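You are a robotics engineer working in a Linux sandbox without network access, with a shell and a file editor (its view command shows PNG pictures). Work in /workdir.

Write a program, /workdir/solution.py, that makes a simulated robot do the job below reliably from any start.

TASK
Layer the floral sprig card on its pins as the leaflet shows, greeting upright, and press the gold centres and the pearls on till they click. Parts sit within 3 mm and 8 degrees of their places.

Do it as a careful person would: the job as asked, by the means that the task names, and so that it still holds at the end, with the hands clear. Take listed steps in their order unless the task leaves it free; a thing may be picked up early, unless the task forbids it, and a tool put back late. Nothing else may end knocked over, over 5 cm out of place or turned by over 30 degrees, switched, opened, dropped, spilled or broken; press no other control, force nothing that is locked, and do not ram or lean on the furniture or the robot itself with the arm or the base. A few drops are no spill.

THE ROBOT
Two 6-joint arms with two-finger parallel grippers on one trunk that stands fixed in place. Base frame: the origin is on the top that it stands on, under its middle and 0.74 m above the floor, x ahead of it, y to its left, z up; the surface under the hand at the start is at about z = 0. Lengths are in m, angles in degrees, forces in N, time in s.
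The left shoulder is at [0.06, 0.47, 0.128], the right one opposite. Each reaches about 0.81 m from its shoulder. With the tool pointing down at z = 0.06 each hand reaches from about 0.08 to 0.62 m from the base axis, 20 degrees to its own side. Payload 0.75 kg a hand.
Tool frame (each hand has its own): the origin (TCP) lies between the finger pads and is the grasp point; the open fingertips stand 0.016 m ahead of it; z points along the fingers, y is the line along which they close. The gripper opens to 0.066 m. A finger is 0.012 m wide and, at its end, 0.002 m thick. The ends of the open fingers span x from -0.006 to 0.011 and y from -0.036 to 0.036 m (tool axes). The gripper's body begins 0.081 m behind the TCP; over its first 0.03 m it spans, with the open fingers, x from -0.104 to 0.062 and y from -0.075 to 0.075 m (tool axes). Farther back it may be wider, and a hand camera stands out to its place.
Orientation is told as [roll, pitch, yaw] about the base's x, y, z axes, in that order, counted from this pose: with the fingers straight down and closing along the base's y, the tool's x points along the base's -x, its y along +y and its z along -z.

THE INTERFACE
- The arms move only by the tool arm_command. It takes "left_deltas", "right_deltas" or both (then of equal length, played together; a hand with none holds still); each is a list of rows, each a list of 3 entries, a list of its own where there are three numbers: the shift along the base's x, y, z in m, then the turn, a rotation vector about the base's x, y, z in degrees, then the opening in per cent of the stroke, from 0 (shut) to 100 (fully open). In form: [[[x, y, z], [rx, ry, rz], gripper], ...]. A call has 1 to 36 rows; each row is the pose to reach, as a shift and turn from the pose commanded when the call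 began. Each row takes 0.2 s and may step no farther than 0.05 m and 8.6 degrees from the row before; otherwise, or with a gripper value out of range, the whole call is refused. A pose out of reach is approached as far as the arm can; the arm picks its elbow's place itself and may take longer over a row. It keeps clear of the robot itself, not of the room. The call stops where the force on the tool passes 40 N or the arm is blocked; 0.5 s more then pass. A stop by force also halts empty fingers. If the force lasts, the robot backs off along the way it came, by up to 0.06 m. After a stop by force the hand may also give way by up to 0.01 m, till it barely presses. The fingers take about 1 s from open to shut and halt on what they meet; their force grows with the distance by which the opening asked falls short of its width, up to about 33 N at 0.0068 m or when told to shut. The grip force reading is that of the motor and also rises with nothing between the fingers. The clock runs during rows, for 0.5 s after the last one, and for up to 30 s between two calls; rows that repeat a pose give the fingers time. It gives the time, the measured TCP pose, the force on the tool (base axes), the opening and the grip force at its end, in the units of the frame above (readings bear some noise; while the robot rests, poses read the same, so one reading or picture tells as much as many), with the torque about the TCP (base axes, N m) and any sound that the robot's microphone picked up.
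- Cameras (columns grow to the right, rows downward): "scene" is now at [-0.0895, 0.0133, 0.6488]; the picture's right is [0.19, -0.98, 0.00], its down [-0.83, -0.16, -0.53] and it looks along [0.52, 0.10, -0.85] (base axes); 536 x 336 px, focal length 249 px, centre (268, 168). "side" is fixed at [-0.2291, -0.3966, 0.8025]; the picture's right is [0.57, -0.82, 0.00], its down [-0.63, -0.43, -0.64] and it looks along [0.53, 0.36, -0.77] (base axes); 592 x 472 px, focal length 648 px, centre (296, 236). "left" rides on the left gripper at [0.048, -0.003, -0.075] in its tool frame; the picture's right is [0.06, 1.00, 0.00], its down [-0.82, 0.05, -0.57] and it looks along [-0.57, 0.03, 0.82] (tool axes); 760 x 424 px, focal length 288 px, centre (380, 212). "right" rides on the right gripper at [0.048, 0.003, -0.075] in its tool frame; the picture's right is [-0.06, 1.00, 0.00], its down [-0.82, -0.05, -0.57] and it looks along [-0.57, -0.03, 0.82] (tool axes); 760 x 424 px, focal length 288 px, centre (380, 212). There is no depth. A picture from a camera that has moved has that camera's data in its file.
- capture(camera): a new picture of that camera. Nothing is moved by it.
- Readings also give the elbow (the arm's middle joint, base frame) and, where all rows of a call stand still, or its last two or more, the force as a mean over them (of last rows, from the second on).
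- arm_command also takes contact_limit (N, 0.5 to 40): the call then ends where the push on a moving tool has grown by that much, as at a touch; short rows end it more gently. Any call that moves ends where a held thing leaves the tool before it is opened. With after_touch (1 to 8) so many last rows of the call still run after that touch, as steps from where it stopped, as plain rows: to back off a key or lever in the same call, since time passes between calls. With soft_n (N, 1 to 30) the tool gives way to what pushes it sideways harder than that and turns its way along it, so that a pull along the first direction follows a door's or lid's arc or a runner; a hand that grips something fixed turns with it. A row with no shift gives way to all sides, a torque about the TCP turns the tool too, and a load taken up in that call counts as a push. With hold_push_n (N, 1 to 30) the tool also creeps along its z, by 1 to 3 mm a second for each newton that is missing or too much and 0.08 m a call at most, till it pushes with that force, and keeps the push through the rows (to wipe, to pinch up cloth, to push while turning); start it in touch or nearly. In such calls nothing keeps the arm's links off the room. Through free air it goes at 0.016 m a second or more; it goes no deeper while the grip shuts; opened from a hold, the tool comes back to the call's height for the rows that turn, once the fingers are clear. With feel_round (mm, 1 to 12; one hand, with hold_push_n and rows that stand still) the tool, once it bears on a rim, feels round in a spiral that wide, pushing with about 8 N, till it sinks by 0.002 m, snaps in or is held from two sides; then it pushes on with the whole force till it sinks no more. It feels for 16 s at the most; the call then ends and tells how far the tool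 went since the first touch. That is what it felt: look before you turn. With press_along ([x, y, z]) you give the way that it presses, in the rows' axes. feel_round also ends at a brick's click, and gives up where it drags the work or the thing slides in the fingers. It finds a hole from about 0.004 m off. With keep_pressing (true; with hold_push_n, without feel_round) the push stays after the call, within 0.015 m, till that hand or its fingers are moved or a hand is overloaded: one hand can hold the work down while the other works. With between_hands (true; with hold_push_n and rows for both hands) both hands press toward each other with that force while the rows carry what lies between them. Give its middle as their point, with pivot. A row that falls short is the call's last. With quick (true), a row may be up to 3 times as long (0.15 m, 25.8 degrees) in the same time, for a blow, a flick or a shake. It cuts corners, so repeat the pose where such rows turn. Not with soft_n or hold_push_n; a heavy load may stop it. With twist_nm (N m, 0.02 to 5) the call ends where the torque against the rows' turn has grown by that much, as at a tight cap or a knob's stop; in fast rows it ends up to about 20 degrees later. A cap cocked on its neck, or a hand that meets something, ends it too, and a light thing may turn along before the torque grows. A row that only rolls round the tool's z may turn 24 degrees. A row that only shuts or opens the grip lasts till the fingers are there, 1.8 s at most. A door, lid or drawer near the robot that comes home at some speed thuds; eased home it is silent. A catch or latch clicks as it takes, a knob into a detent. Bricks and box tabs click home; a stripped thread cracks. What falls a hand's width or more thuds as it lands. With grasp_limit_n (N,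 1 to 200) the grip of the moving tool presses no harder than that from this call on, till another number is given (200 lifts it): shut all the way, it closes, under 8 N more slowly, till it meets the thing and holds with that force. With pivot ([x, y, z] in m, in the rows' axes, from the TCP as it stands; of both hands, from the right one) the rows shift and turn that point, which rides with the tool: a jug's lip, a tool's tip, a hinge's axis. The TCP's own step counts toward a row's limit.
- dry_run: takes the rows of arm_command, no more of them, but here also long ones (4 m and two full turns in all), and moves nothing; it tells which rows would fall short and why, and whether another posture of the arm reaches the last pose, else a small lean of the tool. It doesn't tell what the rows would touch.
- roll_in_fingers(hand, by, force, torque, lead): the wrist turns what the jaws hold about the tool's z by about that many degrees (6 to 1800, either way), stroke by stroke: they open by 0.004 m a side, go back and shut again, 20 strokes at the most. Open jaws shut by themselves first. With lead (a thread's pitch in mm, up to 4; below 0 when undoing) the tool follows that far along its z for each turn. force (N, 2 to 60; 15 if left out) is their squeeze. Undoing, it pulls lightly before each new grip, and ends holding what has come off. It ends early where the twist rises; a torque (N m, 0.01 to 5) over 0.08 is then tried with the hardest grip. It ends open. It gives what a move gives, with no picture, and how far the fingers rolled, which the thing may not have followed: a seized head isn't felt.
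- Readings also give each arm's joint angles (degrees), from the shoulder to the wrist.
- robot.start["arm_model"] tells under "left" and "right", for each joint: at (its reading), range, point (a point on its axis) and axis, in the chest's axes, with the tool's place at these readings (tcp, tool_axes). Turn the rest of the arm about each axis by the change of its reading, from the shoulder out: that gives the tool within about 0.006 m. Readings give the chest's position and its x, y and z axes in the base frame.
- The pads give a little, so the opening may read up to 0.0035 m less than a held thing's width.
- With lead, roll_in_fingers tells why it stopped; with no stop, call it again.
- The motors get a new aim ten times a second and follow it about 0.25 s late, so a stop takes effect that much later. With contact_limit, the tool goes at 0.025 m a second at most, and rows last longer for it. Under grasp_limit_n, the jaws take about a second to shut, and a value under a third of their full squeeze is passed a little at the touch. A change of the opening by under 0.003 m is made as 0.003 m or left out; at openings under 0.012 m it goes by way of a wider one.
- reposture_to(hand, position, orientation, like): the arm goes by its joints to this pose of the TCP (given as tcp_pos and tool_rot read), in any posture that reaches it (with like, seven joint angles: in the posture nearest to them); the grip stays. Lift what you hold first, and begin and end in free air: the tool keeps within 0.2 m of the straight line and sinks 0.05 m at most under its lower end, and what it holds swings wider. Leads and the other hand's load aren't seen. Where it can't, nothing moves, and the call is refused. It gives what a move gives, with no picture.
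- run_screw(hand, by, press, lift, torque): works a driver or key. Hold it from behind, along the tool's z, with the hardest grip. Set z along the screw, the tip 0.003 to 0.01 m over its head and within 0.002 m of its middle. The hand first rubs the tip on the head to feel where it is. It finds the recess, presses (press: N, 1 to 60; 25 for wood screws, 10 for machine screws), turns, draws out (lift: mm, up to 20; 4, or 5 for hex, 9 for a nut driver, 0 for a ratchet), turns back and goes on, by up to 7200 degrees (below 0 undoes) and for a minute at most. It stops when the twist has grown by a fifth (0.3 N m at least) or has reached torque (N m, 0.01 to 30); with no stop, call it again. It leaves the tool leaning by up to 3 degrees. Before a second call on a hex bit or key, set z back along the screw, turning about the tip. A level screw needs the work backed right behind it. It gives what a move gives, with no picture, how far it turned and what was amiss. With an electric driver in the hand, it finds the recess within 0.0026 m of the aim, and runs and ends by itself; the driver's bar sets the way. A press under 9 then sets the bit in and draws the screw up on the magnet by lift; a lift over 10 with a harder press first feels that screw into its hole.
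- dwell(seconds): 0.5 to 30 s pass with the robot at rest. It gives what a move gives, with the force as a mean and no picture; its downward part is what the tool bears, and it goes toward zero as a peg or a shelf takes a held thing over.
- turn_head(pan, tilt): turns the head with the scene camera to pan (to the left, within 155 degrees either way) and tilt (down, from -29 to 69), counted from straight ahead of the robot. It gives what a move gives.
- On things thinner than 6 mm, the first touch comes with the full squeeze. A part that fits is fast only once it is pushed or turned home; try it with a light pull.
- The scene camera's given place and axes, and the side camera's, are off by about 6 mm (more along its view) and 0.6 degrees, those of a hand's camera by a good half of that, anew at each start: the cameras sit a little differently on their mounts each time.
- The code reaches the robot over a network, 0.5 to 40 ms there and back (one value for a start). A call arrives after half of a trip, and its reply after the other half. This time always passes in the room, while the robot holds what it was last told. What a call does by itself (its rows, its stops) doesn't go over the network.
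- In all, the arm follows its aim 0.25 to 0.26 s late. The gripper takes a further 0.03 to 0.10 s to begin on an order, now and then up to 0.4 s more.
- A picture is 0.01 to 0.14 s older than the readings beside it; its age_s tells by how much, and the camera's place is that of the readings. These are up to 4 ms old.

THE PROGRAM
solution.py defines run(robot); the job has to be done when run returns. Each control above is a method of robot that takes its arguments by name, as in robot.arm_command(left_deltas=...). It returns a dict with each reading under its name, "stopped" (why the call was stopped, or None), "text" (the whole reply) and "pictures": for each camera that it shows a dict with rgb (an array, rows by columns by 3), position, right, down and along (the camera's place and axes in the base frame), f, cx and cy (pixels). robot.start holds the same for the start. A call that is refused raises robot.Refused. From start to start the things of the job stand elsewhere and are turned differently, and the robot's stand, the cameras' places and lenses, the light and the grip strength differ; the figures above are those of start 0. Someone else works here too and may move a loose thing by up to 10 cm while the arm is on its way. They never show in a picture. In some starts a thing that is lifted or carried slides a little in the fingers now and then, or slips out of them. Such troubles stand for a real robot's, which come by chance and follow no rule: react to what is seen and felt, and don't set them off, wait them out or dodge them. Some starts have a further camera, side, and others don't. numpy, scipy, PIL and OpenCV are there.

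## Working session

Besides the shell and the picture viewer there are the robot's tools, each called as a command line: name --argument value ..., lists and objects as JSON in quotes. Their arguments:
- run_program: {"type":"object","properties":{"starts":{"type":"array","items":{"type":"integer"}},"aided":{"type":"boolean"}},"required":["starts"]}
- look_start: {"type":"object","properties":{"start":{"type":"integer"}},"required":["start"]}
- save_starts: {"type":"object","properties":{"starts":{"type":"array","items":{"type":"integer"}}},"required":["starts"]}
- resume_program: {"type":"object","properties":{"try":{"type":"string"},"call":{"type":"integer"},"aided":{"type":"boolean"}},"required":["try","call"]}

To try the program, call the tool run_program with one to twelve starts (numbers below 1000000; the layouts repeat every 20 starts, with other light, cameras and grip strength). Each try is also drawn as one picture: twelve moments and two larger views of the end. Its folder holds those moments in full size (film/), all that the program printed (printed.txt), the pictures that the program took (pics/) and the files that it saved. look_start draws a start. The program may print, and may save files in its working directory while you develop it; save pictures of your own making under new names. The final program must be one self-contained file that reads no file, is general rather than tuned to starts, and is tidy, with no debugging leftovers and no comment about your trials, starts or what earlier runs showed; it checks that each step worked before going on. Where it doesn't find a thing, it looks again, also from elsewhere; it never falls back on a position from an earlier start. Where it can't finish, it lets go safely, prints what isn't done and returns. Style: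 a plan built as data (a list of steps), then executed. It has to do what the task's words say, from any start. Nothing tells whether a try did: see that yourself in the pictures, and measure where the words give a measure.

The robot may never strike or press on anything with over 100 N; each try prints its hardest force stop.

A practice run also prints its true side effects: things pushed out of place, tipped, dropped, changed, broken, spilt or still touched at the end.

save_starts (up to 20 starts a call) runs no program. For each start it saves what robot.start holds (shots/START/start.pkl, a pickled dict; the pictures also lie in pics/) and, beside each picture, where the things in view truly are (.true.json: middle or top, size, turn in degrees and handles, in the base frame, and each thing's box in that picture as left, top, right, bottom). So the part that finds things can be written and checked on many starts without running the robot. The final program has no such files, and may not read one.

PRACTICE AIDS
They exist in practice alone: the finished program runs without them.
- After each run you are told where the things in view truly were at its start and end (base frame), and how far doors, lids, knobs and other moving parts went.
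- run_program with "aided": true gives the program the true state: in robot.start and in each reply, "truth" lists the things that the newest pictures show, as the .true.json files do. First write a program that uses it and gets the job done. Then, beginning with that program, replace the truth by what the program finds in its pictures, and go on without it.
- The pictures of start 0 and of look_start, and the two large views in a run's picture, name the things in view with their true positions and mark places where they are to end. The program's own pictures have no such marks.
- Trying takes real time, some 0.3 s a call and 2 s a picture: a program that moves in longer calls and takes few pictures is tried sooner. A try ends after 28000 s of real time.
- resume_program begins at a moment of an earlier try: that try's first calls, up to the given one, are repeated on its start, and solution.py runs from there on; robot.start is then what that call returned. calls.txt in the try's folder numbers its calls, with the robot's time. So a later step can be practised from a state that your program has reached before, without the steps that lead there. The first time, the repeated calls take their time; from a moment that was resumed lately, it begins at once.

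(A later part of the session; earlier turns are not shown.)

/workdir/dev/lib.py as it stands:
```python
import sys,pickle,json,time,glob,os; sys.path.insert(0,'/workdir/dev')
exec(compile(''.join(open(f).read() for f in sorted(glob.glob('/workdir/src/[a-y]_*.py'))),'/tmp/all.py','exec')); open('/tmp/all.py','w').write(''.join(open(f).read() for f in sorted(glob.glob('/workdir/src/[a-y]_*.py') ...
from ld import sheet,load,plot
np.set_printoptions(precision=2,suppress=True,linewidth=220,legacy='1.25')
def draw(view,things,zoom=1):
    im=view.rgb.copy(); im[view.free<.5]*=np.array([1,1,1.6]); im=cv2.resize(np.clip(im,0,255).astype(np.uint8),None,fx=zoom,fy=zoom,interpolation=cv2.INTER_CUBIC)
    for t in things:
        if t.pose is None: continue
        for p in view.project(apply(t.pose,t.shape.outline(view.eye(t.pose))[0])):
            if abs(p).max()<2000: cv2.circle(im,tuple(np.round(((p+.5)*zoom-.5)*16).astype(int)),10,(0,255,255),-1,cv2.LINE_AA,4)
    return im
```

```bash
cd /workdir; cat src/e_bench* src/f_panel*
```

```text
# ---------------------------------------------------------------- keeping track of things

FROM_BASE = pose(rot=turn(z=90 * DEG))
BARE_MAT = np.array([(x, y, MAT_TOP) for x in range(-330, 331, 6) for y in range(-82, 183, 6)
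                     if abs(y) > 75 or x > 100 or -135 < x < -100])
# How far a held thing may have moved since the last look, along and about the tool's axes.
CREPT, PUSHED, SLIPPED = (np.diag(np.square(np.multiply(deviations, [1, 1, 1, DEG, DEG, DEG]))) for deviations in (
    (0.15, 0.05, 0.1, 0.5, 0.7, 0.7), (0.7, 0.1, 0.8, 2, 3, 1.5), (1.2, 0.2, 2.5, 4, 10, 8)))


def alike(one, other):
    """Whether one thing's colours could be taken for the other's."""
    return one.colour == other.colour or {one.colour, other.colour} in ({'gold', 'yellow'}, {'pearl', 'navy'}, {'pearl', 'white'})


class Bench:
    """The arms, the cameras, and what they have shown of the kit."""

    def __init__(self, robot):
        self.robot, self.things = robot, kit()
        self.card, self.mat, self.panel = (self.things[name] for name in ('card', 'mat', 'panel'))
        self.arms = {side: Arm(robot, side, FROM_BASE) for side in ('left', 'right')}
        self.ring = None                # the print on the laid panel
        self.rough = set()              # things that have yet to be seen closely
        self.stands = np.zeros((0, 3))  # points of the places that parts were taken from

    def picture(self, camera):
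        return self.robot.capture(camera=camera)['pictures'][camera]

    def parts(self):
        return [thing for thing in self.things.values() if thing not in (self.card, self.mat)]

    def known(self, besides=None):
        """The parts that lie in known places."""
        held = [arm.held for arm in self.arms.values()]
        return [thing for thing in self.parts() if thing.pose is not None and thing not in held and thing is not besides]

    def floor(self, point):
        """The height of the top under that point."""
        if np.all(abs(point[:2]) < (85, 60)):
            return PANEL_TOP if self.panel.placed else CARD_TOP
        return MAT_TOP * np.all(abs(point[:2] - self.mat.pose[:2, 3]) < (340, 140))

    def take(self, arm, thing):
        """Notes that the thing has left its place in that hand."""
        if thing.rest > MAT_TOP and not any(thing.slack):
            post = apply(thing.pose, at_height(circle(7, np.arange(12) * np.pi / 6), 0))
            self.stands = np.vstack([self.stands, post if len(thing.shape.holes) == 1 else thing.footprint()])
        arm.held, arm.first_grip, arm.misses, thing.placed = thing, arm.grip, 0, False

    @staticmethod
    def lose(thing, last):
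        thing.pose, thing.last, thing.placed = None, last[:2], False

    def handiest(self, point, obstacles=np.zeros((0, 3))):
        """The arm that is best brought to that point, pointing down, and its hand's pose there."""
        def effort(way):
            arm, goal = way
            return arm.strain(goal, 0, obstacles) + np.linalg.norm(difference(goal, arm.hand) / [400, 400, 400, 4, 4, 4])

        return min(product(self.arms.values(), (down(point, yaw * 15 * DEG) for yaw in range(24))), key=effort)

    @staticmethod
    def park(arm):
        """Takes the hand up and aside, out of the head's view and the other hand's way."""
        hand, shoulder = arm.hand, arm.chain.points[0]
        aside = down((0.85 * shoulder[0] + 0.15 * arm.from_base[0, 3], shoulder[1] + 290, 170), -90 * DEG)
        if np.linalg.norm((aside - hand)[:3, 3]) > 30:
            arm.travel(*[raised(hand, 45)] * int(hand[2, 3] < 70 and arm.posture(raised(hand, 45)) is not None), aside)
        arm.anchor()

    def make_way(self, arm):
        for other in self.arms.values():
            if other is not arm and abs(other.hand[0, 3]) < 330:
                self.park(other)

    def get_ready(self):
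        """Finds the card and the kit, and learns where the hands truly are."""
        for arm in self.arms.values():
            self.park(arm)
        self.survey(*self.find_card())
        for arm in self.arms.values():
            self.find_fingers(arm)
            self.take_bearings(arm)
            self.tour(arm)

    def find_card(self):
        """Makes the card's frame that of the arms. Returns the head's picture and its camera's pose."""
        for pan, tilt_down in ((0, 60), (20, 55), (-20, 55), (0, 45)):
            self.robot.turn_head(pan=pan, tilt=tilt_down)
            picture = self.picture('scene')
            view = View(picture, grey_of(picture['rgb']), FROM_BASE @ camera_pose(picture))
            score, where = spot(view, self.card, np.array([0, 300]), (350, 250), CARD_TOP)
            if score > 0.5:
                from_base = inverse(raised(where, -CARD_TOP)) @ FROM_BASE
                for side, old in list(self.arms.items()):
                    arm = self.arms[side] = Arm(self.robot, side, from_base)
                    arm.q, arm.order = old.q, old.order
                self.card.pose, self.card.doubt = pose((0, 0, CARD_TOP)), spread(0, 0, 0, 0)
                self.mat.pose, self.mat.doubt = pose((0, 50, 0)), spread(10, 0, 0, 2)
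                return picture, from_base @ camera_pose(picture)
        raise Trouble('the card was not found')

    def survey(self, picture, camera):
        """Seeks the cut-outs in the head's picture, in which the caps are too small to tell."""
        view = View(picture, grey_of(picture['rgb']), camera)
        align(view, [self.card, self.mat], spread(15, 5, 0.6, 3), np.zeros(3), reaches_for(14))
        self.mat.doubt = spread(2, 0, 0, 0.4)
        on_mat = np.zeros_like(view.free)
        fill(on_mat, view.cover(self.mat.shape, self.mat.pose))
        fill(on_mat, view.cover(rectangle(100, 75, 0, 0), self.card.pose), 0)
        view.free *= on_mat
        for thing in self.parts():
            if isinstance(thing.shape, Flat):
                score, where = spot(view, thing, self.mat.pose[:3, 3], (330, 135), thing.rest, self.known())
                if score > 0.1:
                    thing.pose, thing.doubt = where, spread(4, 0, 0, 5)
                    self.rough.add(thing)

    def find_fingers(self, arm):
        """Learns how the camera sits on the hand from the outline of the open fingers."""
        self.make_way(arm)
        for x, y in ((120, 60), (200, 40), (0, 20)):
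            arm.travel(down((x * np.sign(arm.chain.points[0, 0]), y, 150), -90 * DEG), opening=STROKE)
            picture = self.picture(arm.side)
            arm.grey = grey_of(picture['rgb'])
            view = View(picture, arm.grey, inverse(arm.chain.at(arm.q)[0]) @ arm.from_base @ camera_pose(picture))
            fingers = Thing('fingers', 'dark', Fingers(arm.opening), 0, np.eye(4), spread(0, 0, 0, 0))
            if align(view, [fingers], spread(4, 4, 0.35, 0.35), view.camera[:3, 3], reaches_for(40))[2][fingers].good(0.7):
                arm.mount = view.camera
                return
        raise Trouble(f'the {arm.side} camera does not show its fingers')

    def take_bearings(self, arm):
        """Learns anew where the hand truly is, by looking at the card from two sides."""
        self.make_way(arm)
        arm.errors, side = Errors(), np.sign(arm.chain.points[0, 0])
        for x, y, z, yaw in ((20, -10, 90, 20), (60, 0, 62, 90)):
            arm.carry(down((side * x, y, z), (side * yaw - 90) * DEG))
            self.look(arm)

    def tour(self, arm):
        """Looks at the arm's half of the mat."""
        side = np.sign(arm.chain.points[0, 0])
        for x, y, z, yaw in ((170, 40, 75, 70), (150, 135, 125, 0)):
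            arm.travel(down((side * x, y, z), (side * yaw - 90) * DEG))
            view = self.look(arm)
        for thing in self.parts():
            if thing.pose is None:
                self.discover(view, thing, arm.hand[:3, 3], (220, 62))

    def discover(self, view, thing, middle, radius):
        """Seeks a thing whose place is unknown, lying as it was laid out, in a picture from a hand."""
        score, thing.pose = spot(view, thing, middle, radius, thing.rest, [t for t in self.known() if alike(thing, t)])
        if score > 0.25 and self.examine(view, thing, 8):
            self.rough.add(thing)
        else:
            thing.pose = None

    def search(self, thing):
        """Seeks a lost thing where it last was, then all over the mat. Returns whether it was found."""
        if self.locate(thing, thing.last):
            return True
        others = [other for other in self.known() if alike(thing, other)]
        stations = sorted(product((-170, 170), (135, 45, -45)), key=lambda station: np.hypot(*np.subtract(thing.last, station)))
        for x, y in [np.clip(thing.last, (-300, -45), (300, 135)), *stations]:
            arm, goal = self.arms['left' if x < 0 else 'right'], down((x, y, 130), np.sign(60.5 - y) * 90 * DEG)
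            if arm.posture(goal) is None:
                continue
            self.make_way(arm)
            arm.carry(goal, STROKE)
            view = self.look(arm)
            for _ in range(3):
                score, where = spot(view, thing, np.array([x, y]), (220, min(110, 200 - y)), MAT_TOP, others)
                if score < 0.25:
                    break
                if self.locate(thing, where[:2, 3]):
                    return True
                others.append(replace(thing, pose=where))
        return False

    def locate(self, thing, place):
        """Seeks a thing near that place, lying any way, in two pictures. Returns whether it was found."""
        arm, hand = self.handiest((*place, 90))
        goals, views = [hand @ pose((shift, 0, 0)) for shift in (35, -30)], []
        if any(arm.posture(goal) is None for goal in goals):
            return False
        self.make_way(arm)
        for goal in goals:
            arm.carry(goal, STROKE)
            views.append(self.look(arm))
        middle, others = np.array([*place, self.floor(np.array(place))]), [t for t in self.known() if alike(thing, t)]
        if thing.shape.radius < 40:
            starts = likely_poses(views, thing, middle, [other for other in others if other.shape is thing.shape])
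        else:
            starts = [spot(view, thing, middle, 60, middle[2] + rise, others)[1] for view in views for rise in (0, 12)]
        trials = []
        for start in (start for start in starts if start is not None):
            gap = start[2, 3] - self.floor(start[:3, 3]) - thing.shape.radius * (start[2, 2] < 0.5)
            trials.append(replace(thing, pose=raised(start, -gap), doubt=spread(2, 0, 0, 8), slack=(0.1, 0.1)))
            trials.append(replace(thing, pose=start, doubt=spread(2, 3, 8, 8), slack=(1, 3)))
        shares = [fit_all(views, trial) - 0.05 * trial.slack[0] for trial in trials]
        if max(shares, default=0) < 0.5:
            return False
        best = trials[np.argmax(shares)]
        thing.pose, thing.doubt, thing.slack = best.pose, best.doubt + spread(0.5, *best.slack, 2), best.slack
        self.rough.discard(thing)
        return True

    def look(self, arm, beside=None, touched=False):
        """Takes a picture from the hand, and refines by it where the hand and the things in view are.

        That includes what the hand holds, or what the arm beside it holds; this may have touched something.
        """
        view = View(self.picture(arm.side), arm.grey, arm.hand @ arm.mount)
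        view.hide_fingers(arm.hand, arm.opening)
        arm.grey = arm.grey + view.balance(BARE_MAT)
        if arm.held:
            doubts = (turned_doubt(doubt, arm.hand[:3, :3]) for doubt in (PUSHED if touched else CREPT, SLIPPED))
            self.see_grip(arm, view, *doubts)
        self.see_marks(arm, view.without([other.carried() for other in (arm, beside) if other and other.held]))
        view.camera = arm.hand @ arm.mount
        if beside:
            self.see_grip(beside, view, spread(1, 1, 1, 0.7), spread(8, 8, 3, 4))
        rest = view.without([other.carried() for other in (arm, beside) if other and other.held])
        for thing in self.known():
            if thing in self.rough and rest.share(thing) > 0.9 and view.distance(thing) < min(220, 1.5 * view.eye(thing.pose)[2]):
                self.examine(rest, thing, 12)
        return view

    def see_marks(self, arm, view):
        """Learns the hand's true pose from the things that are well known and show where they should."""
        hand, doubt = arm.hand, arm.doubt()
        unsure = np.sqrt(np.diag(doubt)) * view.focal
        reaches = reaches_for(4 * (unsure[:3].max() / (hand[2, 3] + 80) + unsure[3:].max()))
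        fixed = [self.card, self.mat]
        marks = [self.ring if thing is self.panel and thing.placed else thing for thing in fixed + self.known()]
        marks = [thing for thing in marks if thing and thing not in self.rough and view.share(thing) > 0]
        amiss = []
        while marks:
            trials = [replace(t, doubt=t.doubt + spread(0.06, 0, 0, 0.1) * (t not in fixed)) for t in marks]
            twist, left, matches = align(view, trials, doubt, hand[:3, 3], reaches)
            view.matches.update(zip(marks, matches.values()))
            poor = [t for t in marks if view.matches[t].shown > 20 and not view.matches[t].good(0.3, 0)]
            if not poor:
                for thing, trial in zip(marks, trials):
                    thing.pose, thing.doubt = trial.pose, trial.doubt
                if sum(match.hits for match in matches.values()) > 80:
                    self.rough.update(thing for thing in amiss if thing not in fixed and not thing.placed)
                return arm.learn(nudged(hand, twist), twist, doubt, left)
            view.camera, amiss = hand @ arm.mount, amiss + poor
            marks = [thing for thing in marks if thing not in poor]

    def shows_card(self, view):
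        """Whether the card, or what lies on it, was seen where it should be."""
        marks = [match for thing, match in view.matches.items() if thing is self.card or thing.placed]
        return sum(match.hits for match in marks if match.good(0.3, 0)) > 40

    def examine(self, view, thing, radius):
        """Seeks the thing near its last place in a picture from a hand. Returns whether it is there."""
        others = [other for other in self.known(thing) if other not in self.rough]
        clear = view.without([other for other in others if other.summit > thing.summit + 1])
        period, yaw = thing.shape.period, heading(thing.pose)
        starts = [thing.pose]
        if not thing.placed and not any(thing.slack):
            others = [other for other in others if alike(thing, other)]
            score, where = spot(clear, thing, thing.pose[:3, 3], radius, thing.pose[2, 3], others, yaw, radius / 16)
            starts += [where] * int(score > 0.15)
        elif thing.placed and len(thing.shape.holes) == 1:
            starts += [thing.pose @ pose(rot=turn(z=angle)) for angle in np.arange(8 * DEG, period - 4 * DEG, 8 * DEG)]
        best, match = None, Match()
        for slack, start in product(dict.fromkeys([thing.slack if thing.placed else (0, 0), thing.slack]), starts):
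            trial = replace(thing, pose=start, doubt=spread(1.5, *slack, 5 * (period > 1 or thing.toppled)))
            found = fit(clear, trial, 7)
            if found.good(0.45) and found.hits > 1.1 * match.hits:
                best, match = trial, found
            if match.good(0.75):
                break
        view.matches[thing] = match
        if best is None:
            return False
        thing.pose, thing.doubt = best.pose, best.doubt + spread(0.3, 0, 0, 0.3)
        self.rough.discard(thing)
        return True

    @staticmethod
    def see_grip(arm, view, creep, slip):
        """Refines the pose of the held thing, which has crept a little in the fingers or has slipped."""
        best = None
        for doubt, pixels in ((creep, 5), (slip, 20)):
            trial = arm.carried()
            trial.doubt += doubt
            match = fit(view, trial, pixels)
            if best is None or match.hits > 1.15 * view.matches[arm.held].hits + 3:
                best, view.matches[arm.held] = trial, match
        if view.matches[arm.held].good(0.3):
            arm.note_grip(best)


# ---------------------------------------------------------------- the panel

HALF_PANEL = 82.3
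WATCH = down((-45, -12, 125), -90 * DEG)


def under_edge(frame, edge, slope, opening):
    """The right hand, sloping down to the left, with an edge (x, z in the frame) on its lower finger."""
    slope = slope * DEG
    x, z = edge - 13 * np.array([np.cos(slope), np.sin(slope)]) + opening / 2 * np.array([-np.sin(slope), np.cos(slope)])
    return frame @ pose((x, 0, z), turn(y=np.pi / 2 - slope)) @ down((0, 0, 0), -90 * DEG)


def take_panel(bench, panel):
    """Lifts the panel's right edge with one finger until the fingers can shut on its faces."""
    arm, helper = bench.arms['right'], bench.arms['left']
    bench.make_way(helper)
    helper.carry(down(panel.pose[:3, 3] + [30, -10, 90], -90 * DEG))
    find_again(bench, helper, panel)
    bench.park(helper)

    def hand(out, up, slope, opening):
        edge = apply(panel.pose, (HALF_PANEL, 0, 0))
        return under_edge(pose(edge, turn(z=heading(panel.pose))), np.array([out, up]), slope, opening)

    arm.travel(hand(60, 60, 50, 40), opening=40)
    bench.look(arm)
    arm.travel(hand(20, 25, 50, 40), speed=25)
    bench.look(arm)
    arm.travel(hand(17, 7, 50, 40))
    if not bench.look(arm).matches[panel].good(0.3):
        raise Trouble('it is not where it was')
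    arm.settle(hand(15, 1.5, 50, 40), (2.5, 1, 2, 3), stride=4, shake=False)
    arm.follow([hand(out, 1.5, 50, 40) for out in np.linspace(13, 0, 6)])
    begin = min(2 * HALF_PANEL * panel.pose[2, 0], 50)
    heights, shares = np.linspace(begin + 3, 56, 24), np.linspace(0, 1, 24)
    slopes, openings = 50 - 26 * shares, 40 - 24 * shares
    inward = 14 * (heights ** 2 - begin ** 2) / 57 ** 2
    arm.follow([hand(-i, h - begin, s, w) for i, h, s, w in zip(inward, heights, slopes, openings)], openings)
    openings = np.linspace(14, 2, 7)
    arm.follow([hand(-inward[-1], 56 - begin, 24, w) for w in openings], openings)
    arm.squeeze(20)
    if not 0.3 < arm.opening < 4:
        raise Trouble('the fingers missed it')
    flat = inverse(under_edge(np.eye(4), np.array([HALF_PANEL, 0]), 0, 2))
    arm.grip, arm.grip_doubt, arm.squash, arm.origin, bench.ring = flat, spread(3, 3, 2, 2), 1.0, arm.hand, None
    bench.take(arm, panel)
    arm.travel(raised(arm.hand, 45), speed=15)


def thread_panel(bench, panel):
    """Sets the sloping panel on its first pin, while the left hand's camera watches."""
    arm, helper = bench.arms['right'], bench.arms['left']
    *pin, top = PINS['pink']

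    def goal(height):
        return pose((*pin, height), turn(y=-20.5 * DEG)) @ pose(-panel.shape.holes[0]) @ inverse(arm.grip)

    def hole():
        return apply(arm.grip, panel.shape.holes[0])

    def check(depth=-np.inf):
        if not bench.look(helper, arm).matches[panel].good():
            raise Trouble('it does not show in the fingers')
        x, y, z = apply(arm.hand, hole()) - PINS['pink']
        if depth > 0 and (np.hypot(x, y) > 2 or z > -depth):
            raise Trouble('it missed its pin')

    arm.travel(goal(top + 38), goal(top + 20), speed=15)
    helper.travel(WATCH)
    for height, tolerance in ((10, (1.5, 2, 1.5, 0.8)), (3, (0.7, 1, 1.5, 0.6)), (3, (0.6, 1, 1.5, 0.6))):
        check()
        arm.settle(arm.swung(goal(top - 1), height + 1, hole()), tolerance, hole())
    check()
    arm.swing(top - 4 - apply(arm.hand, hole())[2], hole())
    check()
    arm.settle(goal(29), (1.5, 1, 2, 1), hole(), stride=3, tries=4, shake=False)
    check(depth=3.5)


def lower_panel(bench):
    """Lets the panel's right edge down on the lower finger, and draws the finger out."""
    arm = bench.arms['right']
    arm.held = None
    angles = np.linspace(20.5, 5, 26)
    edges = [(PINS['pink'][0] - 39.3 * np.cos(a) + 2 * HALF_PANEL * np.cos(a), CARD_TOP + 2 * HALF_PANEL * np.sin(a)) for a in angles * DEG]
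    slopes, openings = np.interp(angles, (5, 20.5), (50, 20.5)), np.interp(angles, (5, 19, 20.5), (40, 14, 8))
    arm.follow([under_edge(np.eye(4), np.array(e), s, w) for e, s, w in zip(edges, slopes, openings)], openings)
    arm.follow([under_edge(np.eye(4), np.add(edges[-1], (out, 0)), 50, 40) for out in np.linspace(2, 20, 10)])
    arm.travel(raised(arm.hand, 50), speed=15)


def lay_panel(bench, step, panel):
    arm, helper = bench.arms['right'], bench.arms['left']
    if arm.held is not panel:
        take_panel(bench, panel)
    thread_panel(bench, panel)
    panel.pose, panel.slack, panel.placed = step.target(panel), (2, 2), True
    bench.rough.add(panel)
    lower_panel(bench)
    bench.park(arm)
    helper.travel(down((0, -5, 75), -90 * DEG))
    bench.ring = printed_ring(verify(bench, helper, panel, step.target(panel)))
```

```bash
cd /workdir; cat src/g_parts* src/h_plan*
```

```text
# ---------------------------------------------------------------- taking and threading the small parts

AIMS = 0.7 * np.array([(0, 0), (0, 0), (0, 1), (0, -1), (1, 0), (-1, 0)])   # tried in turn after misses


@dataclass
class Hold:
    """How a kind of part is held."""
    yaws: tuple         # of the hand on the part, in degrees
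    height: float       # of the fingertips above the part's underside
    force: float
    squeeze: float      # how far the fingers may close beyond the part's width
    play: float         # how far it may slide in the fingers before it is taken anew
    depth: float = 6.5  # how far below the pins' tips it is let go
    soft: bool = False


def symmetries(thing):
    """The turns that leave the thing looking the same."""
    period = 2 * np.pi if thing.shape.printed else max(thing.shape.period, 20 * DEG)
    return [pose(rot=turn(z=angle)) for angle in np.arange(round(2 * np.pi / period)) * period]


def obstacles_round(bench, thing, where):
    """Points of what the fingers might meet when they hold the thing there."""
    points = np.vstack([bench.stands, *(apply(other.pose, other.shape.points) for other in bench.known(thing))])
    return points[np.linalg.norm((points - where[:3, 3])[:, :2], axis=1) > 8]


def choose_grasp(bench, step, thing):
    """The arm, the hand's pose on the thing, and the thing's width there.

    A toppled cap is taken at a slant, from which the hand can turn it far enough to stand.
    """
    turns, release, best = symmetries(thing), step.release(thing), (np.inf,)
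    here, there = (obstacles_round(bench, thing, where) for where in (thing.pose, release))
    leans = (-60, 48) if thing.toppled else (0, 6, -6, 12, -12, 18, -18)
    for lean, yaw, arm in product(leans, np.multiply(step.hold.yaws, DEG), bench.arms.values()):
        if abs(lean) / 20 >= best[0] and not thing.toppled:
            break
        middle, width = thing.shape.span(np.array([0, 0, step.hold.height]), yaw)
        grasp = down(middle, yaw) @ pose(rot=turn(y=lean * DEG)) @ pose((0, 0, 2.5 * thing.toppled))
        picks = [arm.strain(thing.pose @ t @ grasp, width + 14, here) for t in turns]
        places = [0] if thing.toppled else [arm.strain(release @ t @ grasp, width + 8, there) for t in turns]
        cost = min(picks) + min(places) + abs(lean) / 20
        if cost < best[0]:
            best = cost, arm, turns[np.argmin(picks)] @ grasp, width
    if len(best) == 1:
        raise Trouble('it is out of reach')
    return best[1:]


def choose_target(bench, step, arm):
    """The held thing's target, turned by its symmetry to suit the hand."""
    release = step.release(arm.held)
    there = obstacles_round(bench, arm.held, release)
    return step.target(arm.held) @ min(
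        symmetries(arm.held), key=lambda t: arm.strain(release @ t @ inverse(arm.grip), arm.opening + 9, there))


def find_again(bench, arm, thing):
    """Looks at a thing that the hand has come for, which may have been moved meanwhile."""
    view, before = bench.look(arm), thing.pose
    if not bench.examine(view, thing, 25):
        bench.lose(thing, thing.pose[:3, 3])
        raise Trouble('it is not where it was')
    if np.linalg.norm(difference(thing.pose, before)[3:]) > 20 * DEG:
        raise Trouble('it has been turned')
    return view


def pick(bench, step, thing):
    """Takes the thing from where it lies. Returns the arm that holds it."""
    hold = step.hold
    arm, grasp, width = choose_grasp(bench, step, thing)

    def goal():
        hand = thing.pose @ grasp
        return raised(hand, max(0, bench.floor(hand[:3, 3]) + 0.2 + 4.85 * abs(hand[2, 0]) - hand[2, 3]))

    bench.make_way(arm)
    arm.carry(raised(goal(), 35), 60)
    view = find_again(bench, arm, thing)
    if thing.shape.printed and ink_skew(view, thing) < -0.15:
        thing.pose = thing.pose @ pose(rot=turn(z=np.pi))
        raise Trouble('it lies the other way round')
    arm.travel(raised(goal(), 5), opening=width + 14)
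    if not bench.look(arm).matches[thing].good(0.35):
        raise Trouble('it is not where it was')
    arm.settle(goal(), (0.9, 1, 2, 2), tries=4)
    arm.squeeze(hold.force, width - hold.squeeze)
    if not width - hold.squeeze + (-3 if hold.soft else 1) < arm.opening < width + 4:
        raise Trouble('the fingers missed it')
    arm.squash, arm.origin = min(1, (arm.opening + 0.8) / width) if hold.soft else 1, arm.hand
    arm.note_grip(replace(thing, doubt=spread(0.8, 0.4, 2, 2) + thing.doubt))
    arm.grip[1, 3] = inverse(grasp)[1, 3]
    arm.grip_doubt[1, :] = arm.grip_doubt[:, 1] = np.eye(6)[1] * (0.8 if hold.soft else 0.2) ** 2
    if not arm.lift(max(8, step.top + 4 - thing.pose[2, 3]) if bench.floor(thing.pose[:3, 3]) > MAT_TOP else 8):
        raise Trouble('it would not come up')
    bench.take(arm, thing)
    arm.travel(raised(arm.hand, 20))
    check_grip(bench, arm)
    return arm


def set_down(bench, arm):
    """Lays the held thing on a bare spot of the mat, as level as the hand can hold it."""
    thing = arm.held
    lean = np.arctan2(arm.grip[0, 2], -arm.grip[2, 2])
    grasp = inverse(arm.grip) @ pose(rot=turn(y=np.clip(lean, *LEANS) - lean))
    height = 1.5 + max(0, 4.85 * abs(grasp[2, 0]) - grasp[2, 3])
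    taken = np.vstack([bench.stands, bench.card.footprint() * 1.1, *(other.footprint() for other in bench.known())])
    tree, fingers = cKDTree(taken[:, :2]), [(x, y * (arm.opening / 2 + 8), 0) for x in (-6, 6) for y in (-1, 1)]
    points = np.vstack([apply(inverse(thing.pose), thing.footprint()), apply(grasp, fingers)])

    def drawback(spot):
        room = tree.query(apply(spot, points)[:, :2], distance_upper_bound=20)[0].min()
        return np.linalg.norm((spot - arm.hand)[:2, 3]) / 150 + 4 * ramp(room, 20, 5) if room > 5 else np.inf

    spots = [pose((x, y, MAT_TOP), turn(z=yaw * 45 * DEG)) for x, y, yaw in product(range(-260, 261, 10), range(-55, 146, 10), range(8))]
    costs, best = np.array([drawback(spot) for spot in spots]), (np.inf, None)
    for k in np.argsort(costs):
        if costs[k] >= best[0]:
            break
        cost = costs[k] + arm.strain(raised(spots[k], height) @ grasp, arm.opening + 9, taken)
        best = (cost, spots[k]) if cost < best[0] else best
    spot = best[1]
    if spot is None:
        raise Trouble('there is no room to set it down')
    arm.carry(raised(spot, height + 8) @ grasp)
    bench.look(arm)
    arm.settle(raised(spot, height) @ grasp, (3, 1, 3, 5), tries=4, stride=4)
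    bench.lose(thing, spot[:3, 3])
    let_go(arm)


def fetch(bench, step, thing):
    """Brings the thing over its pins. Returns the arm that holds it and the thing's target."""
    arm = next((arm for arm in bench.arms.values() if arm.held is thing), None) or pick(bench, step, thing)
    if well_held(arm, step.hold):
        target = choose_target(bench, step, arm)
        arm.carry(hand_for(arm, target, step.top + 8))
        check_grip(bench, arm)
        if well_held(arm, step.hold):
            return arm, target
    set_down(bench, arm)
    raise Trouble('it has to be taken anew')


def well_held(arm, hold):
    """Whether the grip will do: the thing has not slid far, is nearly level, and has not missed its pins often."""
    slide = difference(inverse(arm.grip), inverse(arm.first_grip))
    return abs(slide[2]) < hold.play and np.hypot(*slide[:2]) < 2 * hold.play and arm.grip[2, 2] < -0.87 and arm.misses < 3


def still_held(arm, view):
    """Whether the thing shows in the fingers or keeps them apart."""
    return view.matches[arm.held].good(0.35) or arm.opening > arm.asked + 2.5


def check_grip(bench, arm, touched=False):
    view = bench.look(arm, touched=touched)
    if not still_held(arm, view):
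        raise Trouble('it is not in the fingers')
    return view


def hand_for(arm, target, height):
    """The hand's pose that has the held thing over its target, with its underside at that height."""
    return raised(target, height - target[2, 3]) @ inverse(arm.grip)


def astray(arm, target):
    """How far the held thing's worst hole is from its pin, and the height of its highest hole."""
    holes = arm.held.shape.holes
    now = apply(arm.hand @ arm.grip, holes)
    return np.linalg.norm((now - apply(target, holes))[:, :2], axis=1).max(), now[:, 2].max()


def aim(bench, arm, step, target):
    """Holds the thing just above its pins. Returns the target that it is aimed at."""
    target = nudged(target, np.r_[AIMS[step.misses % len(AIMS)], 0, 0, 0, 0])
    lever = max(np.linalg.norm(arm.held.shape.holes, axis=1).max(), 6)
    for attempt in range(6):
        before, point, entry = arm.q, arm.grip[:3, 3], hand_for(arm, target, step.top - 1)
        above = np.clip(apply(arm.hand, point)[2] - step.top + 1, 3.5, 5.5)
        tolerance = (0.35 if attempt else 0.8, 1.3, min(2, 60 / lever), 14 / lever)
        met = arm.settle(arm.swung(entry, above, point), tolerance, point, tries=6)
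        if attempt and met and abs(arm.q - before).max() < 0.35 * DEG:
            break
        if not bench.shows_card(check_grip(bench, arm)):
            raise Astray('the card does not show where it should')
    return target


def enter(bench, arm, step, target):
    """Lowers the held thing on its pins. Returns whether it went on them."""
    holes = arm.held.shape.holes
    first = apply(arm.grip, holes)[:, 2]
    depth = max(4.5, step.hold.depth - max(0, step.hold.height - inverse(arm.grip)[2, 3]))
    for goal in (4.5, *np.arange(depth, depth + 5, 1.5)):
        arm.swing(step.top - goal - astray(arm, target)[1], arm.grip[:3, 3])
        check_grip(bench, arm, touched=True)
        off, height = astray(arm, target)
        if height < step.top - depth + 1.3 or np.max(first - apply(arm.grip, holes)[:, 2]) > 1.5:
            break
    return height < step.top - 3 and off < 3


def let_go(arm):
    arm.held = None
    arm.fingers(arm.opening + 9)
    arm.lift(6)
    arm.travel(raised(arm.hand, 25))
    arm.fingers(60)


def verify(bench, arm, thing, target):
    """Looks whether the thing that was let go lies in its place. Returns the picture that shows it."""
    bench.rough.add(thing)
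    for shift in (0, 25):
        if shift:
            arm.travel(arm.hand @ pose((-shift, 0, -shift)))
        view = bench.look(arm)
        if thing not in bench.rough or bench.examine(view, thing, 0):
            break
    else:
        bench.lose(thing, target[:3, 3])
        raise Trouble('it is not on its pins')
    error = difference(thing.pose, target)
    yaw = wrapped(heading(thing.pose) - heading(target), thing.shape.period) * (thing.shape.period > 1)
    if np.hypot(*error[:2]) > 2.5 or error[2] > 3 or abs(yaw) > 5 * DEG:
        raise Trouble('it sits askew')
    return view


def thread(bench, step, thing):
    """Takes a part and leaves it on its pins. Returns the arm that did so and the part's target."""
    arm, target = fetch(bench, step, thing)
    aimed, arm.clicked = aim(bench, arm, step, target), False
    try:
        if not enter(bench, arm, step, aimed):
            step.misses, arm.misses = step.misses + 1, arm.misses + 1
            raise Trouble('it missed its pins')
    except Trouble:
        if not arm.clicked:     # a cap that snaps on is reported as having left the fingers
            raise
    thing.pose, thing.doubt, thing.slack = target, spread(0.5, 1.5, 3, 3), (1.5, 3)
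    thing.placed, thing.fast = True, arm.clicked
    let_go(arm)
    return arm, target


def lay(bench, step, thing):
    arm, target = thread(bench, step, thing)
    verify(bench, arm, thing, target)


def press_home(bench, step, thing):
    """Presses ever harder on a cap with the shut fingers, till it clicks."""
    top, point = raised(step.target(thing), thing.shape.top), np.zeros(3)
    arm, goal = bench.handiest(top[:3, 3], obstacles_round(bench, thing, top))
    bench.make_way(arm)
    arm.carry(raised(goal, 12), 30)
    if not bench.shows_card(bench.look(arm)):
        raise Astray('the card does not show where it should')
    arm.fingers(0)
    arm.clicked = False
    arm.settle(arm.swung(goal, 3, point), (0.8, 1.5, 2, 10))
    arm.swing(top[2, 3] - 1 - arm.hand[2, 3], point)
    start = arm.q
    for force in (8, 16, 22, 27, 32):
        if not arm.clicked:
            with suppress(Trouble):
                arm.push(start, force)
    thing.fast, felt = arm.clicked, arm.hand[2, 3] > top[2, 3] - 2.5
    arm.push(arm.q, 0)
    arm.lift(6)
    arm.travel(raised(arm.hand, 20), opening=60)
    if not thing.fast:
        step.presses += 1
        if not felt or step.presses % 3 == 0:
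            bench.lose(thing, top[:3, 3])
        raise Trouble('it did not click')


def press_on(bench, step, thing):
    """Sets a cap on its pin and presses it home."""
    if not thing.placed:
        thread(bench, step, thing)
    if not thing.fast:
        press_home(bench, step, thing)


# ---------------------------------------------------------------- the plan

@dataclass
class Step:
    action: object
    part: str
    hold: Hold
    pins: tuple
    seat: float         # height of the part's underside when it is home
    angle: float = 0    # degrees
    thing: Thing = None
    misses: int = 0     # how often the part has missed its pins
    presses: int = 0    # how often it was pressed without a click

    @property
    def top(self):
        return max(PINS[pin][2] for pin in self.pins)

    def target(self, thing):
        middle = np.mean([PINS[pin] for pin in self.pins], axis=0) - thing.shape.holes.mean(axis=0)
        return pose((*middle[:2], self.seat), turn(z=self.angle * DEG))

    def release(self, thing):
        """The thing's pose when it is let go."""
        return raised(self.target(thing), self.top - self.hold.depth - self.seat)

    def __str__(self):
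        return self.part + f' ({self.pins[0]} pin)' * (len(self.pins) == 1)


STEM = Hold((0, 180), height=-1.5, force=7, squeeze=4.5, play=6)
LEAVES = Hold((0,), height=-1.5, force=6, squeeze=4.5, play=5)
LARGE = Hold((-18, 18), height=3.5, force=12, squeeze=5, play=4, soft=True)
SMALL = Hold((-18, 18), height=3.3, force=12, squeeze=3.5, play=3.5, depth=6, soft=True)
BANNER = Hold((0, 180), height=-0.5, force=8, squeeze=4.5, play=4)
CENTRE = Hold((0,), height=5, force=20, squeeze=6.5, play=2, depth=4.5)
PEARL = replace(CENTRE, height=3)

PLAN = [
    Step(lay_panel, 'panel', None, tuple(PINS), 14.3),
    Step(lay, 'stem', STEM, ('pink', 'orange', 'yellow'), 16.3),
    Step(lay, 'leaves', LEAVES, ('pink',), 19.4, 108),
    Step(lay, 'leaves', LEAVES, ('orange',), 19.4, 82),
    Step(lay, 'leaves', LEAVES, ('yellow',), 19.4, 64.6),
    Step(lay, 'large pink', LARGE, ('pink',), 21.9, 0),
    Step(lay, 'large orange', LARGE, ('orange',), 21.9, 18),
    Step(lay, 'large yellow', LARGE, ('yellow',), 21.9, 36),
    Step(lay, 'small pink', SMALL, ('pink',), 25.6, 36),
    Step(lay, 'small orange', SMALL, ('orange',), 25.6, 54),
    Step(lay, 'small yellow', SMALL, ('yellow',), 25.6, 0),
    Step(press_on, 'centre', CENTRE, ('pink',), 29.3),
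    Step(press_on, 'centre', CENTRE, ('orange',), 29.3),
    Step(press_on, 'centre', CENTRE, ('yellow',), 29.3),
    Step(lay, 'banner', BANNER, ('left', 'right'), 16.3),
    Step(press_on, 'pearl', PEARL, ('left',), 21.3),
    Step(press_on, 'pearl', PEARL, ('right',), 21.3),
]
TRIES = 15


def part_for(bench, step):
    """Of the loose parts that fit the step, the one farthest from the robot."""
    loose = [thing for thing in bench.parts() if thing.name.startswith(step.part) and not thing.placed]
    return max(loose, key=lambda thing: -np.inf if thing.pose is None else thing.pose[1, 3])


def regroup(bench, arm):
    """Takes the hand back from the work, and sees what it still holds."""
    thing = arm.held
    if thing and not (arm.opening > 0.3 if thing is bench.panel else still_held(arm, bench.look(arm, touched=True))):
        arm.held = None
        bench.lose(thing, (arm.hand @ arm.grip)[:3, 3])
    if arm.hand[2, 3] < CRUISE - 15:
        if not arm.held:
            arm.fingers(arm.opening + 9)
        if arm.held or arm.hand[2, 2] < -0.9:
            arm.lift(max(6, 44 - arm.hand[2, 3]))
        else:
            arm.travel(arm.hand @ pose((0, 0, -30)), speed=10)


def carry_out(bench, step):
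    lost = 0
    for attempt in range(TRIES):
        try:
            step.thing = step.thing or part_for(bench, step)
            if step.thing.pose is None and not bench.search(step.thing):
                lost += 1
                raise Trouble('it was not found')
            return step.action(bench, step, step.thing)
        except Trouble as trouble:
            print(f'{step}: {trouble}')
            if lost > 1:
                break
            for arm in bench.arms.values():
                with suppress(Trouble):
                    regroup(bench, arm)
                    if isinstance(trouble, Astray) and arm.held:
                        bench.take_bearings(arm)
    raise Trouble(f'{step} failed {attempt + 1} times')


def leave(bench):
    """Sets down what is still held where it was taken from, and takes the hands away."""
    for arm in bench.arms.values():
        with suppress(Trouble):
            if arm.held:
                arm.carry(raised(arm.origin, 6))
                let_go(arm)
        with suppress(Trouble):
            bench.park(arm)


def run(robot):
    bench, steps = Bench(robot), [replace(step) for step in PLAN]
    try:
        bench.get_ready()
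        while steps:
            carry_out(bench, steps[0])
            print(f'{steps.pop(0)}: done')
    except Trouble as trouble:
        print(f'Gave up: {trouble}. Not done: {", ".join(map(str, steps))}.')
    finally:
        leave(bench)
```

```bash
cd /workdir; cat dev/harness.py dev/sm.sh dev/show.py; ls runs | tail -40
```

```text
# ---- dev harness
import pickle, time, os
np.set_printoptions(precision=2, suppress=True, linewidth=220, legacy='1.25')
VERBOSE = True
import builtins, re
LOG = open('log.txt', 'w', buffering=1)
def print(*a):
    builtins.print(*a, file=LOG); line = ' '.join(map(str, a))
    if re.match(r'[a-zG][a-z A-Z()]*: |Traceback|calls|DROP', line) and not line.endswith(': done'): builtins.print(line[:1500 if 'Traceback' in line else 70])
class Rec:
    def __init__(s, robot): s.r = robot; s.start = robot.start; s.Refused = robot.Refused; s.n = 0; s.npic = 0; s.looks = []; s.truth = None; s.moves = []; s.wr = []
    def __getattr__(s, k):
        if k.startswith('__'): raise AttributeError(k)
        f = getattr(s.r, k)
        def g(**kw):
            out = f(**kw); s.n += 1
            if k == 'capture': s.pic = out['pictures'][kw['camera']]; s.truth = out.get('truth'); s.npic += 1
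            else:
                s.last = out
                extra = [l for l in out['text'].split('\n') if not l.startswith(('left_', 'right_', 'chest', 'head', 'clock', 'stops so far', 'right joints', 'left joints'))]
                if extra: print('   call', s.n, extra)
            return out
        return g
def ringdump(b): return b.ring and ((b.ring.shape.points, b.ring.shape.ways), b.ring.pose, b.ring.doubt)
_look = Bench.look
def look(b, arm, *a, **k):
    r = b.robot
    st = dict(side=arm.side, hand=arm.hand, doubt=arm.doubt(), mount=arm.mount, grey=arm.grey, opening=arm.opening, held=arm.held and arm.held.name, squash=arm.squash, grip=arm.grip, grip_doubt=arm.grip_doubt,
              things={n: (t.pose, t.doubt, t.placed, t.slack) for n, t in b.things.items()}, rough=[t.name for t in b.rough], q=arm.q, other={s: (o.hand, o.held and o.held.name, o.grip, o.opening) for s, o in b.arms.items()})
    st['ring'] = ringdump(b)
    v = _look(b, arm, *a, **k)
    st.update(call=r.n, pic={**r.pic, 'rgb': cv2.imencode('.png', r.pic['rgb'])[1]}, truth=r.truth, after=arm.hand, grip_after=arm.grip, things_after={n: t.pose for n, t in b.things.items()}); r.looks.append(st)
    e = difference(arm.hand, st['hand']); st['other_after'] = {s: (o.hand, o.held and o.held.name, o.grip, o.opening) for s, o in b.arms.items()}; h = a[0] if a else arm
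    if VERBOSE: print(f'  look {len(r.looks)-1} call {r.n} {arm.side[0]} at', arm.hand[:3, 3].round(), 'innov', e[:3], 'hits', sum(m.hits for m in v.matches.values()), '/', sum(m.shown for m in v.matches.values()),
        *(('grip', h.grip[:3, 3], 'is', (h.hand @ h.grip)[:3, 3], Rotation.from_matrix((h.hand @ h.grip)[:3, :3]).as_euler('xyz', degrees=True).round(1), v.matches[h.held].hits, v.matches[h.held].shown) if h.held and h.held in v.matches else ()))
    return v
Bench.look = look
_read = Arm.read
def read(a, reply):
    _read(a, reply); a.pinch = reply[f'{a.side}_finger_force']; a.force = a.from_base[:3, :3] @ reply[f'{a.side}_contact_force']
Arm.read = read
_send = Arm.send
def send(a, orders, *x, **k):
    q0 = a.q; o0 = a.order; out = _send(a, orders, *x, **k)
    a.robot.moves.append((a.robot.n, a.side, len(orders), q0, o0, a.q, a.order, a.leads.mean(0), a.hand, a.force, a.opening)); return out
Arm.send = send
_settle = Arm.settle
def settle(a, goal, tol, *x, **k):
    n = len(a.robot.moves); pt = np.array(k.get('point', x[0] if x else (0, 0, 0)), float); e0 = apply(goal, pt) - apply(a.hand, pt); ok = _settle(a, goal, tol, *x, **k)
    E = np.array([e0] + [apply(goal, pt) - apply(m[8], pt) for m in a.robot.moves[n:]])
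    if VERBOSE: print('  settle', ok, 'xy', np.hypot(E[:, 0], E[:, 1]).round(1), 'z', E[:, 2].round(1), 'rot', (difference(goal, a.hand)[3:] / DEG).round(1), 'F', a.force.round())
    return ok
Arm.settle = settle
STATE = dict(k=0, step=None, b=None)
def checkpoint(b):
    r = b.robot; st = STATE['step']
    open(f'ck_{r.n}.pkl', 'wb').write(pickle.dumps(dict(dump(b), k=STATE['k'], thing=st and st.thing and st.thing.name, misses=st and st.misses, base=getattr(b, 'true_base', None))))
    print('CHECKPOINT', r.n, 'step', STATE['k'], 'clock', r.last.get('clock'))
def dump(b):
    return dict(ring=ringdump(b), bench={k: v for k, v in vars(b).items() if isinstance(v, (np.ndarray, int, float, str))}, things={n: {k: v for k, v in vars(t).items() if k != 'shape'} for n, t in b.things.items()}, rough=[t.name for t in b.rough],
        arms={s: {**{k: v for k, v in vars(a).items() if k not in ('robot', 'chain', 'errors', 'held')}, 'held': a.held and a.held.name, 'errors': vars(a.errors), 'chain': vars(a.chain)} for s, a in b.arms.items()})
def restore(r, path):
    d = pickle.load(open(path, 'rb')); b = Bench.__new__(Bench); vars(b).update(d['bench']); b.robot = r; b.things = kit(); b.card, b.mat, b.panel = b.things['card'], b.things['mat'], b.things['panel']
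    for n, t in d['things'].items():
        if n in b.things: vars(b.things[n]).update({k: v for k, v in t.items() if k not in ('name', 'colour', 'rest')})
    b.ring = d.get('ring') and Thing('ring', 'ink', Ink(*d['ring'][0]), PANEL_TOP, *d['ring'][1:], placed=True)
    b.rough = {b.things[n] for n in d['rough']}; b.arms = {}
    for s, x in d['arms'].items():
        a = b.arms[s] = Arm.__new__(Arm); a.adrift = True; vars(a).update(x); a.robot = r; a.held = x['held'] and b.things[x['held']]
        a.errors = Errors(); vars(a.errors).update(x['errors']); a.chain = Chain.__new__(Chain); vars(a.chain).update(x['chain'])
    return b, d
def tr(b, name):
    r = b.robot; out = []
    if getattr(b, 'true_base', None) is None: return out
    name = {'leaves': 'leaf', 'centre': 'gold'}.get(name, name)
    for t in r.truth or []:
        if name in t['name']: out.append((apply(b.true_base, 1e3 * np.array(t['centre'])).round(1).tolist(), round(t['yaw'] + 90, 1), t['tilt'], t['foot_top_z']))
    return out
_carry_out = carry_out
def carry_out(b, step):
    STATE.update(step=step, b=b); r = b.robot
    if getattr(b, 'true_base', None) is None and r.start.get('truth') and STATE['k'] == 0:
        p = [t for t in r.start['truth'] if t['name'] == 'inked panel'][0]['centre']; b.true_base = pose((1e3*p[1]-230, -(1e3*p[0]+10), 0), turn(z=90*DEG))
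    if STATE['k'] == 0: print('map', {n: None if t.pose is None else t.pose[:2, 3].round().tolist() for n, t in b.things.items()}, 'rough', [t.name for t in b.rough])
    checkpoint(b); _carry_out(b, step); t = step.thing
    print('PLACED', t.name, (difference(t.pose, step.target(t))[:3]).round(1), round(wrapped(heading(t.pose) - step.angle * DEG, t.shape.period) / DEG, 1), 'truth', tr(b, step.part)); STATE['k'] += 1; STATE['step'] = None
_regroup = regroup
def regroup(b, arm):
    if arm.side == 'left': print('  TROUBLE truth', tr(b, STATE['step'].part)); checkpoint(b)
    _regroup(b, arm)
    if arm.side == 'right': checkpoint(b)
_choose_grasp = choose_grasp
def choose_grasp(b, s, t):
    out = _choose_grasp(b, s, t); print(' grasp', t.name, out[0].side, 'at', t.pose[:3, 3].round(1), 'yaw', round(heading(t.pose @ out[1] @ pose(rot=np.diag([1, -1, -1]))) / DEG), 'lean', round(180 - tilt(out[1]) / DEG), 'width', round(out[2], 1)); return out
_squeeze = Arm.squeeze
def squeeze(a, *x): _squeeze(a, *x); print('  squeezed', x, 'opening', round(a.opening, 1), 'pinch', a.pinch)
Arm.squeeze = squeeze
_push = Arm.push
def push(a, start, force):
    try: _push(a, start, force)
    finally: print('  push', force, a.hand[:3, 3], (difference(a.hand, a.truly(start)[0])[3:] / DEG).round(1), a.force, a.clicked)
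Arm.push = push
_examine = Bench.examine
def examine(b, v, t, radius):
    p = t.pose; ok = _examine(b, v, t, radius)
    print('   examine', t.name, ok, v.matches[t].hits, v.matches[t].shown, 'moved', (t.pose - p)[:3, 3].round(1), 'to', t.pose[:3, 3].round(1), Rotation.from_matrix(t.pose[:3, :3]).as_euler('xyz', degrees=True).round(1)); return ok
Bench.examine = examine
_locate = Bench.locate
def locate(b, t, place):
    t0 = time.process_time(); ok = _locate(b, t, place)
    print('   locate', t.name, np.round(place), ok, *((t.pose[:3, 3].round(1), 'up', t.pose[:3, 2].round(2), 'yaw', round(heading(t.pose) / DEG), t.slack) if ok else ()), 'truth', tr(b, STATE['step'].part), 'cpu', round(time.process_time() - t0)); b.robot.looks[-1]['locate'] = (t.name, place)
    return ok
Bench.locate = locate
real_run = run
def resume(r, run_name, call):
    b, d = restore(r, f'/workdir/runs/{run_name}/ck_{call}.pkl'); r.n = call; r.last = r.start; STATE['k'] = d['k']
    steps = [replace(s) for s in PLAN[d['k']:]]; steps[0].thing = d['thing'] and b.things[d['thing']]; steps[0].misses = d.get('misses') or 0; STATE['step'] = steps[0]
    return b, steps
def go_on(b, steps):
    try:
        for s in steps: carry_out(b, s)
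    finally: leave(b)
def run(robot):
    r = Rec(robot); t0 = time.time()
    try: main(r)
    except Exception:
        import traceback; print(traceback.format_exc()[-1500:])
    finally:
        pickle.dump((r.looks, r.moves), open('data.pkl', 'wb')); print('calls', r.n, 'pics', r.npic, 'real', round(time.time() - t0), 'cpu', round(time.process_time()))
#!/bin/bash
# sm.sh RUN: the troubles of each try
for d in /workdir/runs/$1*; do echo "== $(basename $d)"; grep -nE "^[a-zG][a-z A-Z()]*: |Traceback|Error|DROP|  locate|   call " $(ls $d/log.txt 2>/dev/null || echo $d/printed.txt) | grep -vE ": done|heard: snap'\]|held thing" | cut -c1-${2:-150}; done
exec(open('/workdir/dev/lib.py').read())
def mkview(st,after=True):
    pic={**st['pic'],'rgb':cv2.imdecode(st['pic']['rgb'],1)}
    hand=st['after'] if after else st['hand']
    v=View(pic,st['grey'],hand@st['mount']); v.hide_fingers(hand,st['opening'])
    v.balance(BARE_MAT); T=kit()
    for n,t in T.items():
        if n in st['things']:
            t.pose=st['things_after'][n] if after else st['things'][n][0]; t.doubt=st['things'][n][1]; t.placed=st['things'][n][2]
    if st['held']: T[st['held']].pose=hand@(st['grip_after'] if after else st['grip'])
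    if st['held']: t=T[st['held']]; t.shape=t.shape.gripped(unit(st['grip_after'][1,:3]*[1,1,0]),st.get('squash',1))
    if st.get('ring'): T['ring']=Thing('ring','ink',Ink(*st['ring'][0]),PANEL_TOP,*st['ring'][1:])
    for side,(h,held,grip,w) in st.get('other_after',{}).items():
        if side!=st['side'] and held: T[held].pose=h@grip
    return v,T
if __name__=='__main__':
    looks,moves=load(sys.argv[1]); ims=[]
    opts=dict(a.split('=') for a in sys.argv[2:] if '=' in a); z=float(opts.get('z',1)); crop=eval(opts.get('crop','None'))
    for k in [int(a) for a in sys.argv[2:] if '=' not in a]:
        v,T=mkview(looks[k])
        if opts.get('raw'): v.free[:]=1; T={}
        im=draw(v,T.values(),z)
        if not opts.get('raw'):
            for p in PINS.values():
                px=v.project(np.array([p]))[0]
                if abs(px).max()<2000: cv2.circle(im,tuple(np.round(((px+.5)*z-.5)*16).astype(int)),24,(0,0,255),-1,cv2.LINE_AA,4)
        if crop: im=im[int(crop[1]*z):int(crop[3]*z),int(crop[0]*z):int(crop[2]*z)].copy()
        cv2.putText(im,str(k),(5,22),0,.8,(255,0,0),2); ims.append(im)
    sheet(ims,'s',int(opts.get('cols',2)),rot=False)
018_start0
019_start0
020_start0
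021_start0
022_start0
023_start0
024_start21
024_start22
024_start25
024_start28
025_start22
025_start25
025_start31
025_start33
026_start22
026_start27
026_start31
026_start33
027_start22
027_start24
027_start27
027_start29
027_start31
027_start33
028_start22
028_start23
028_start24
028_start26
028_start29
028_start30
028_start32
028_start34
028_start35
028_start36
029_start22
029_start23
029_start26
029_start29
029_start32
029_start35
```

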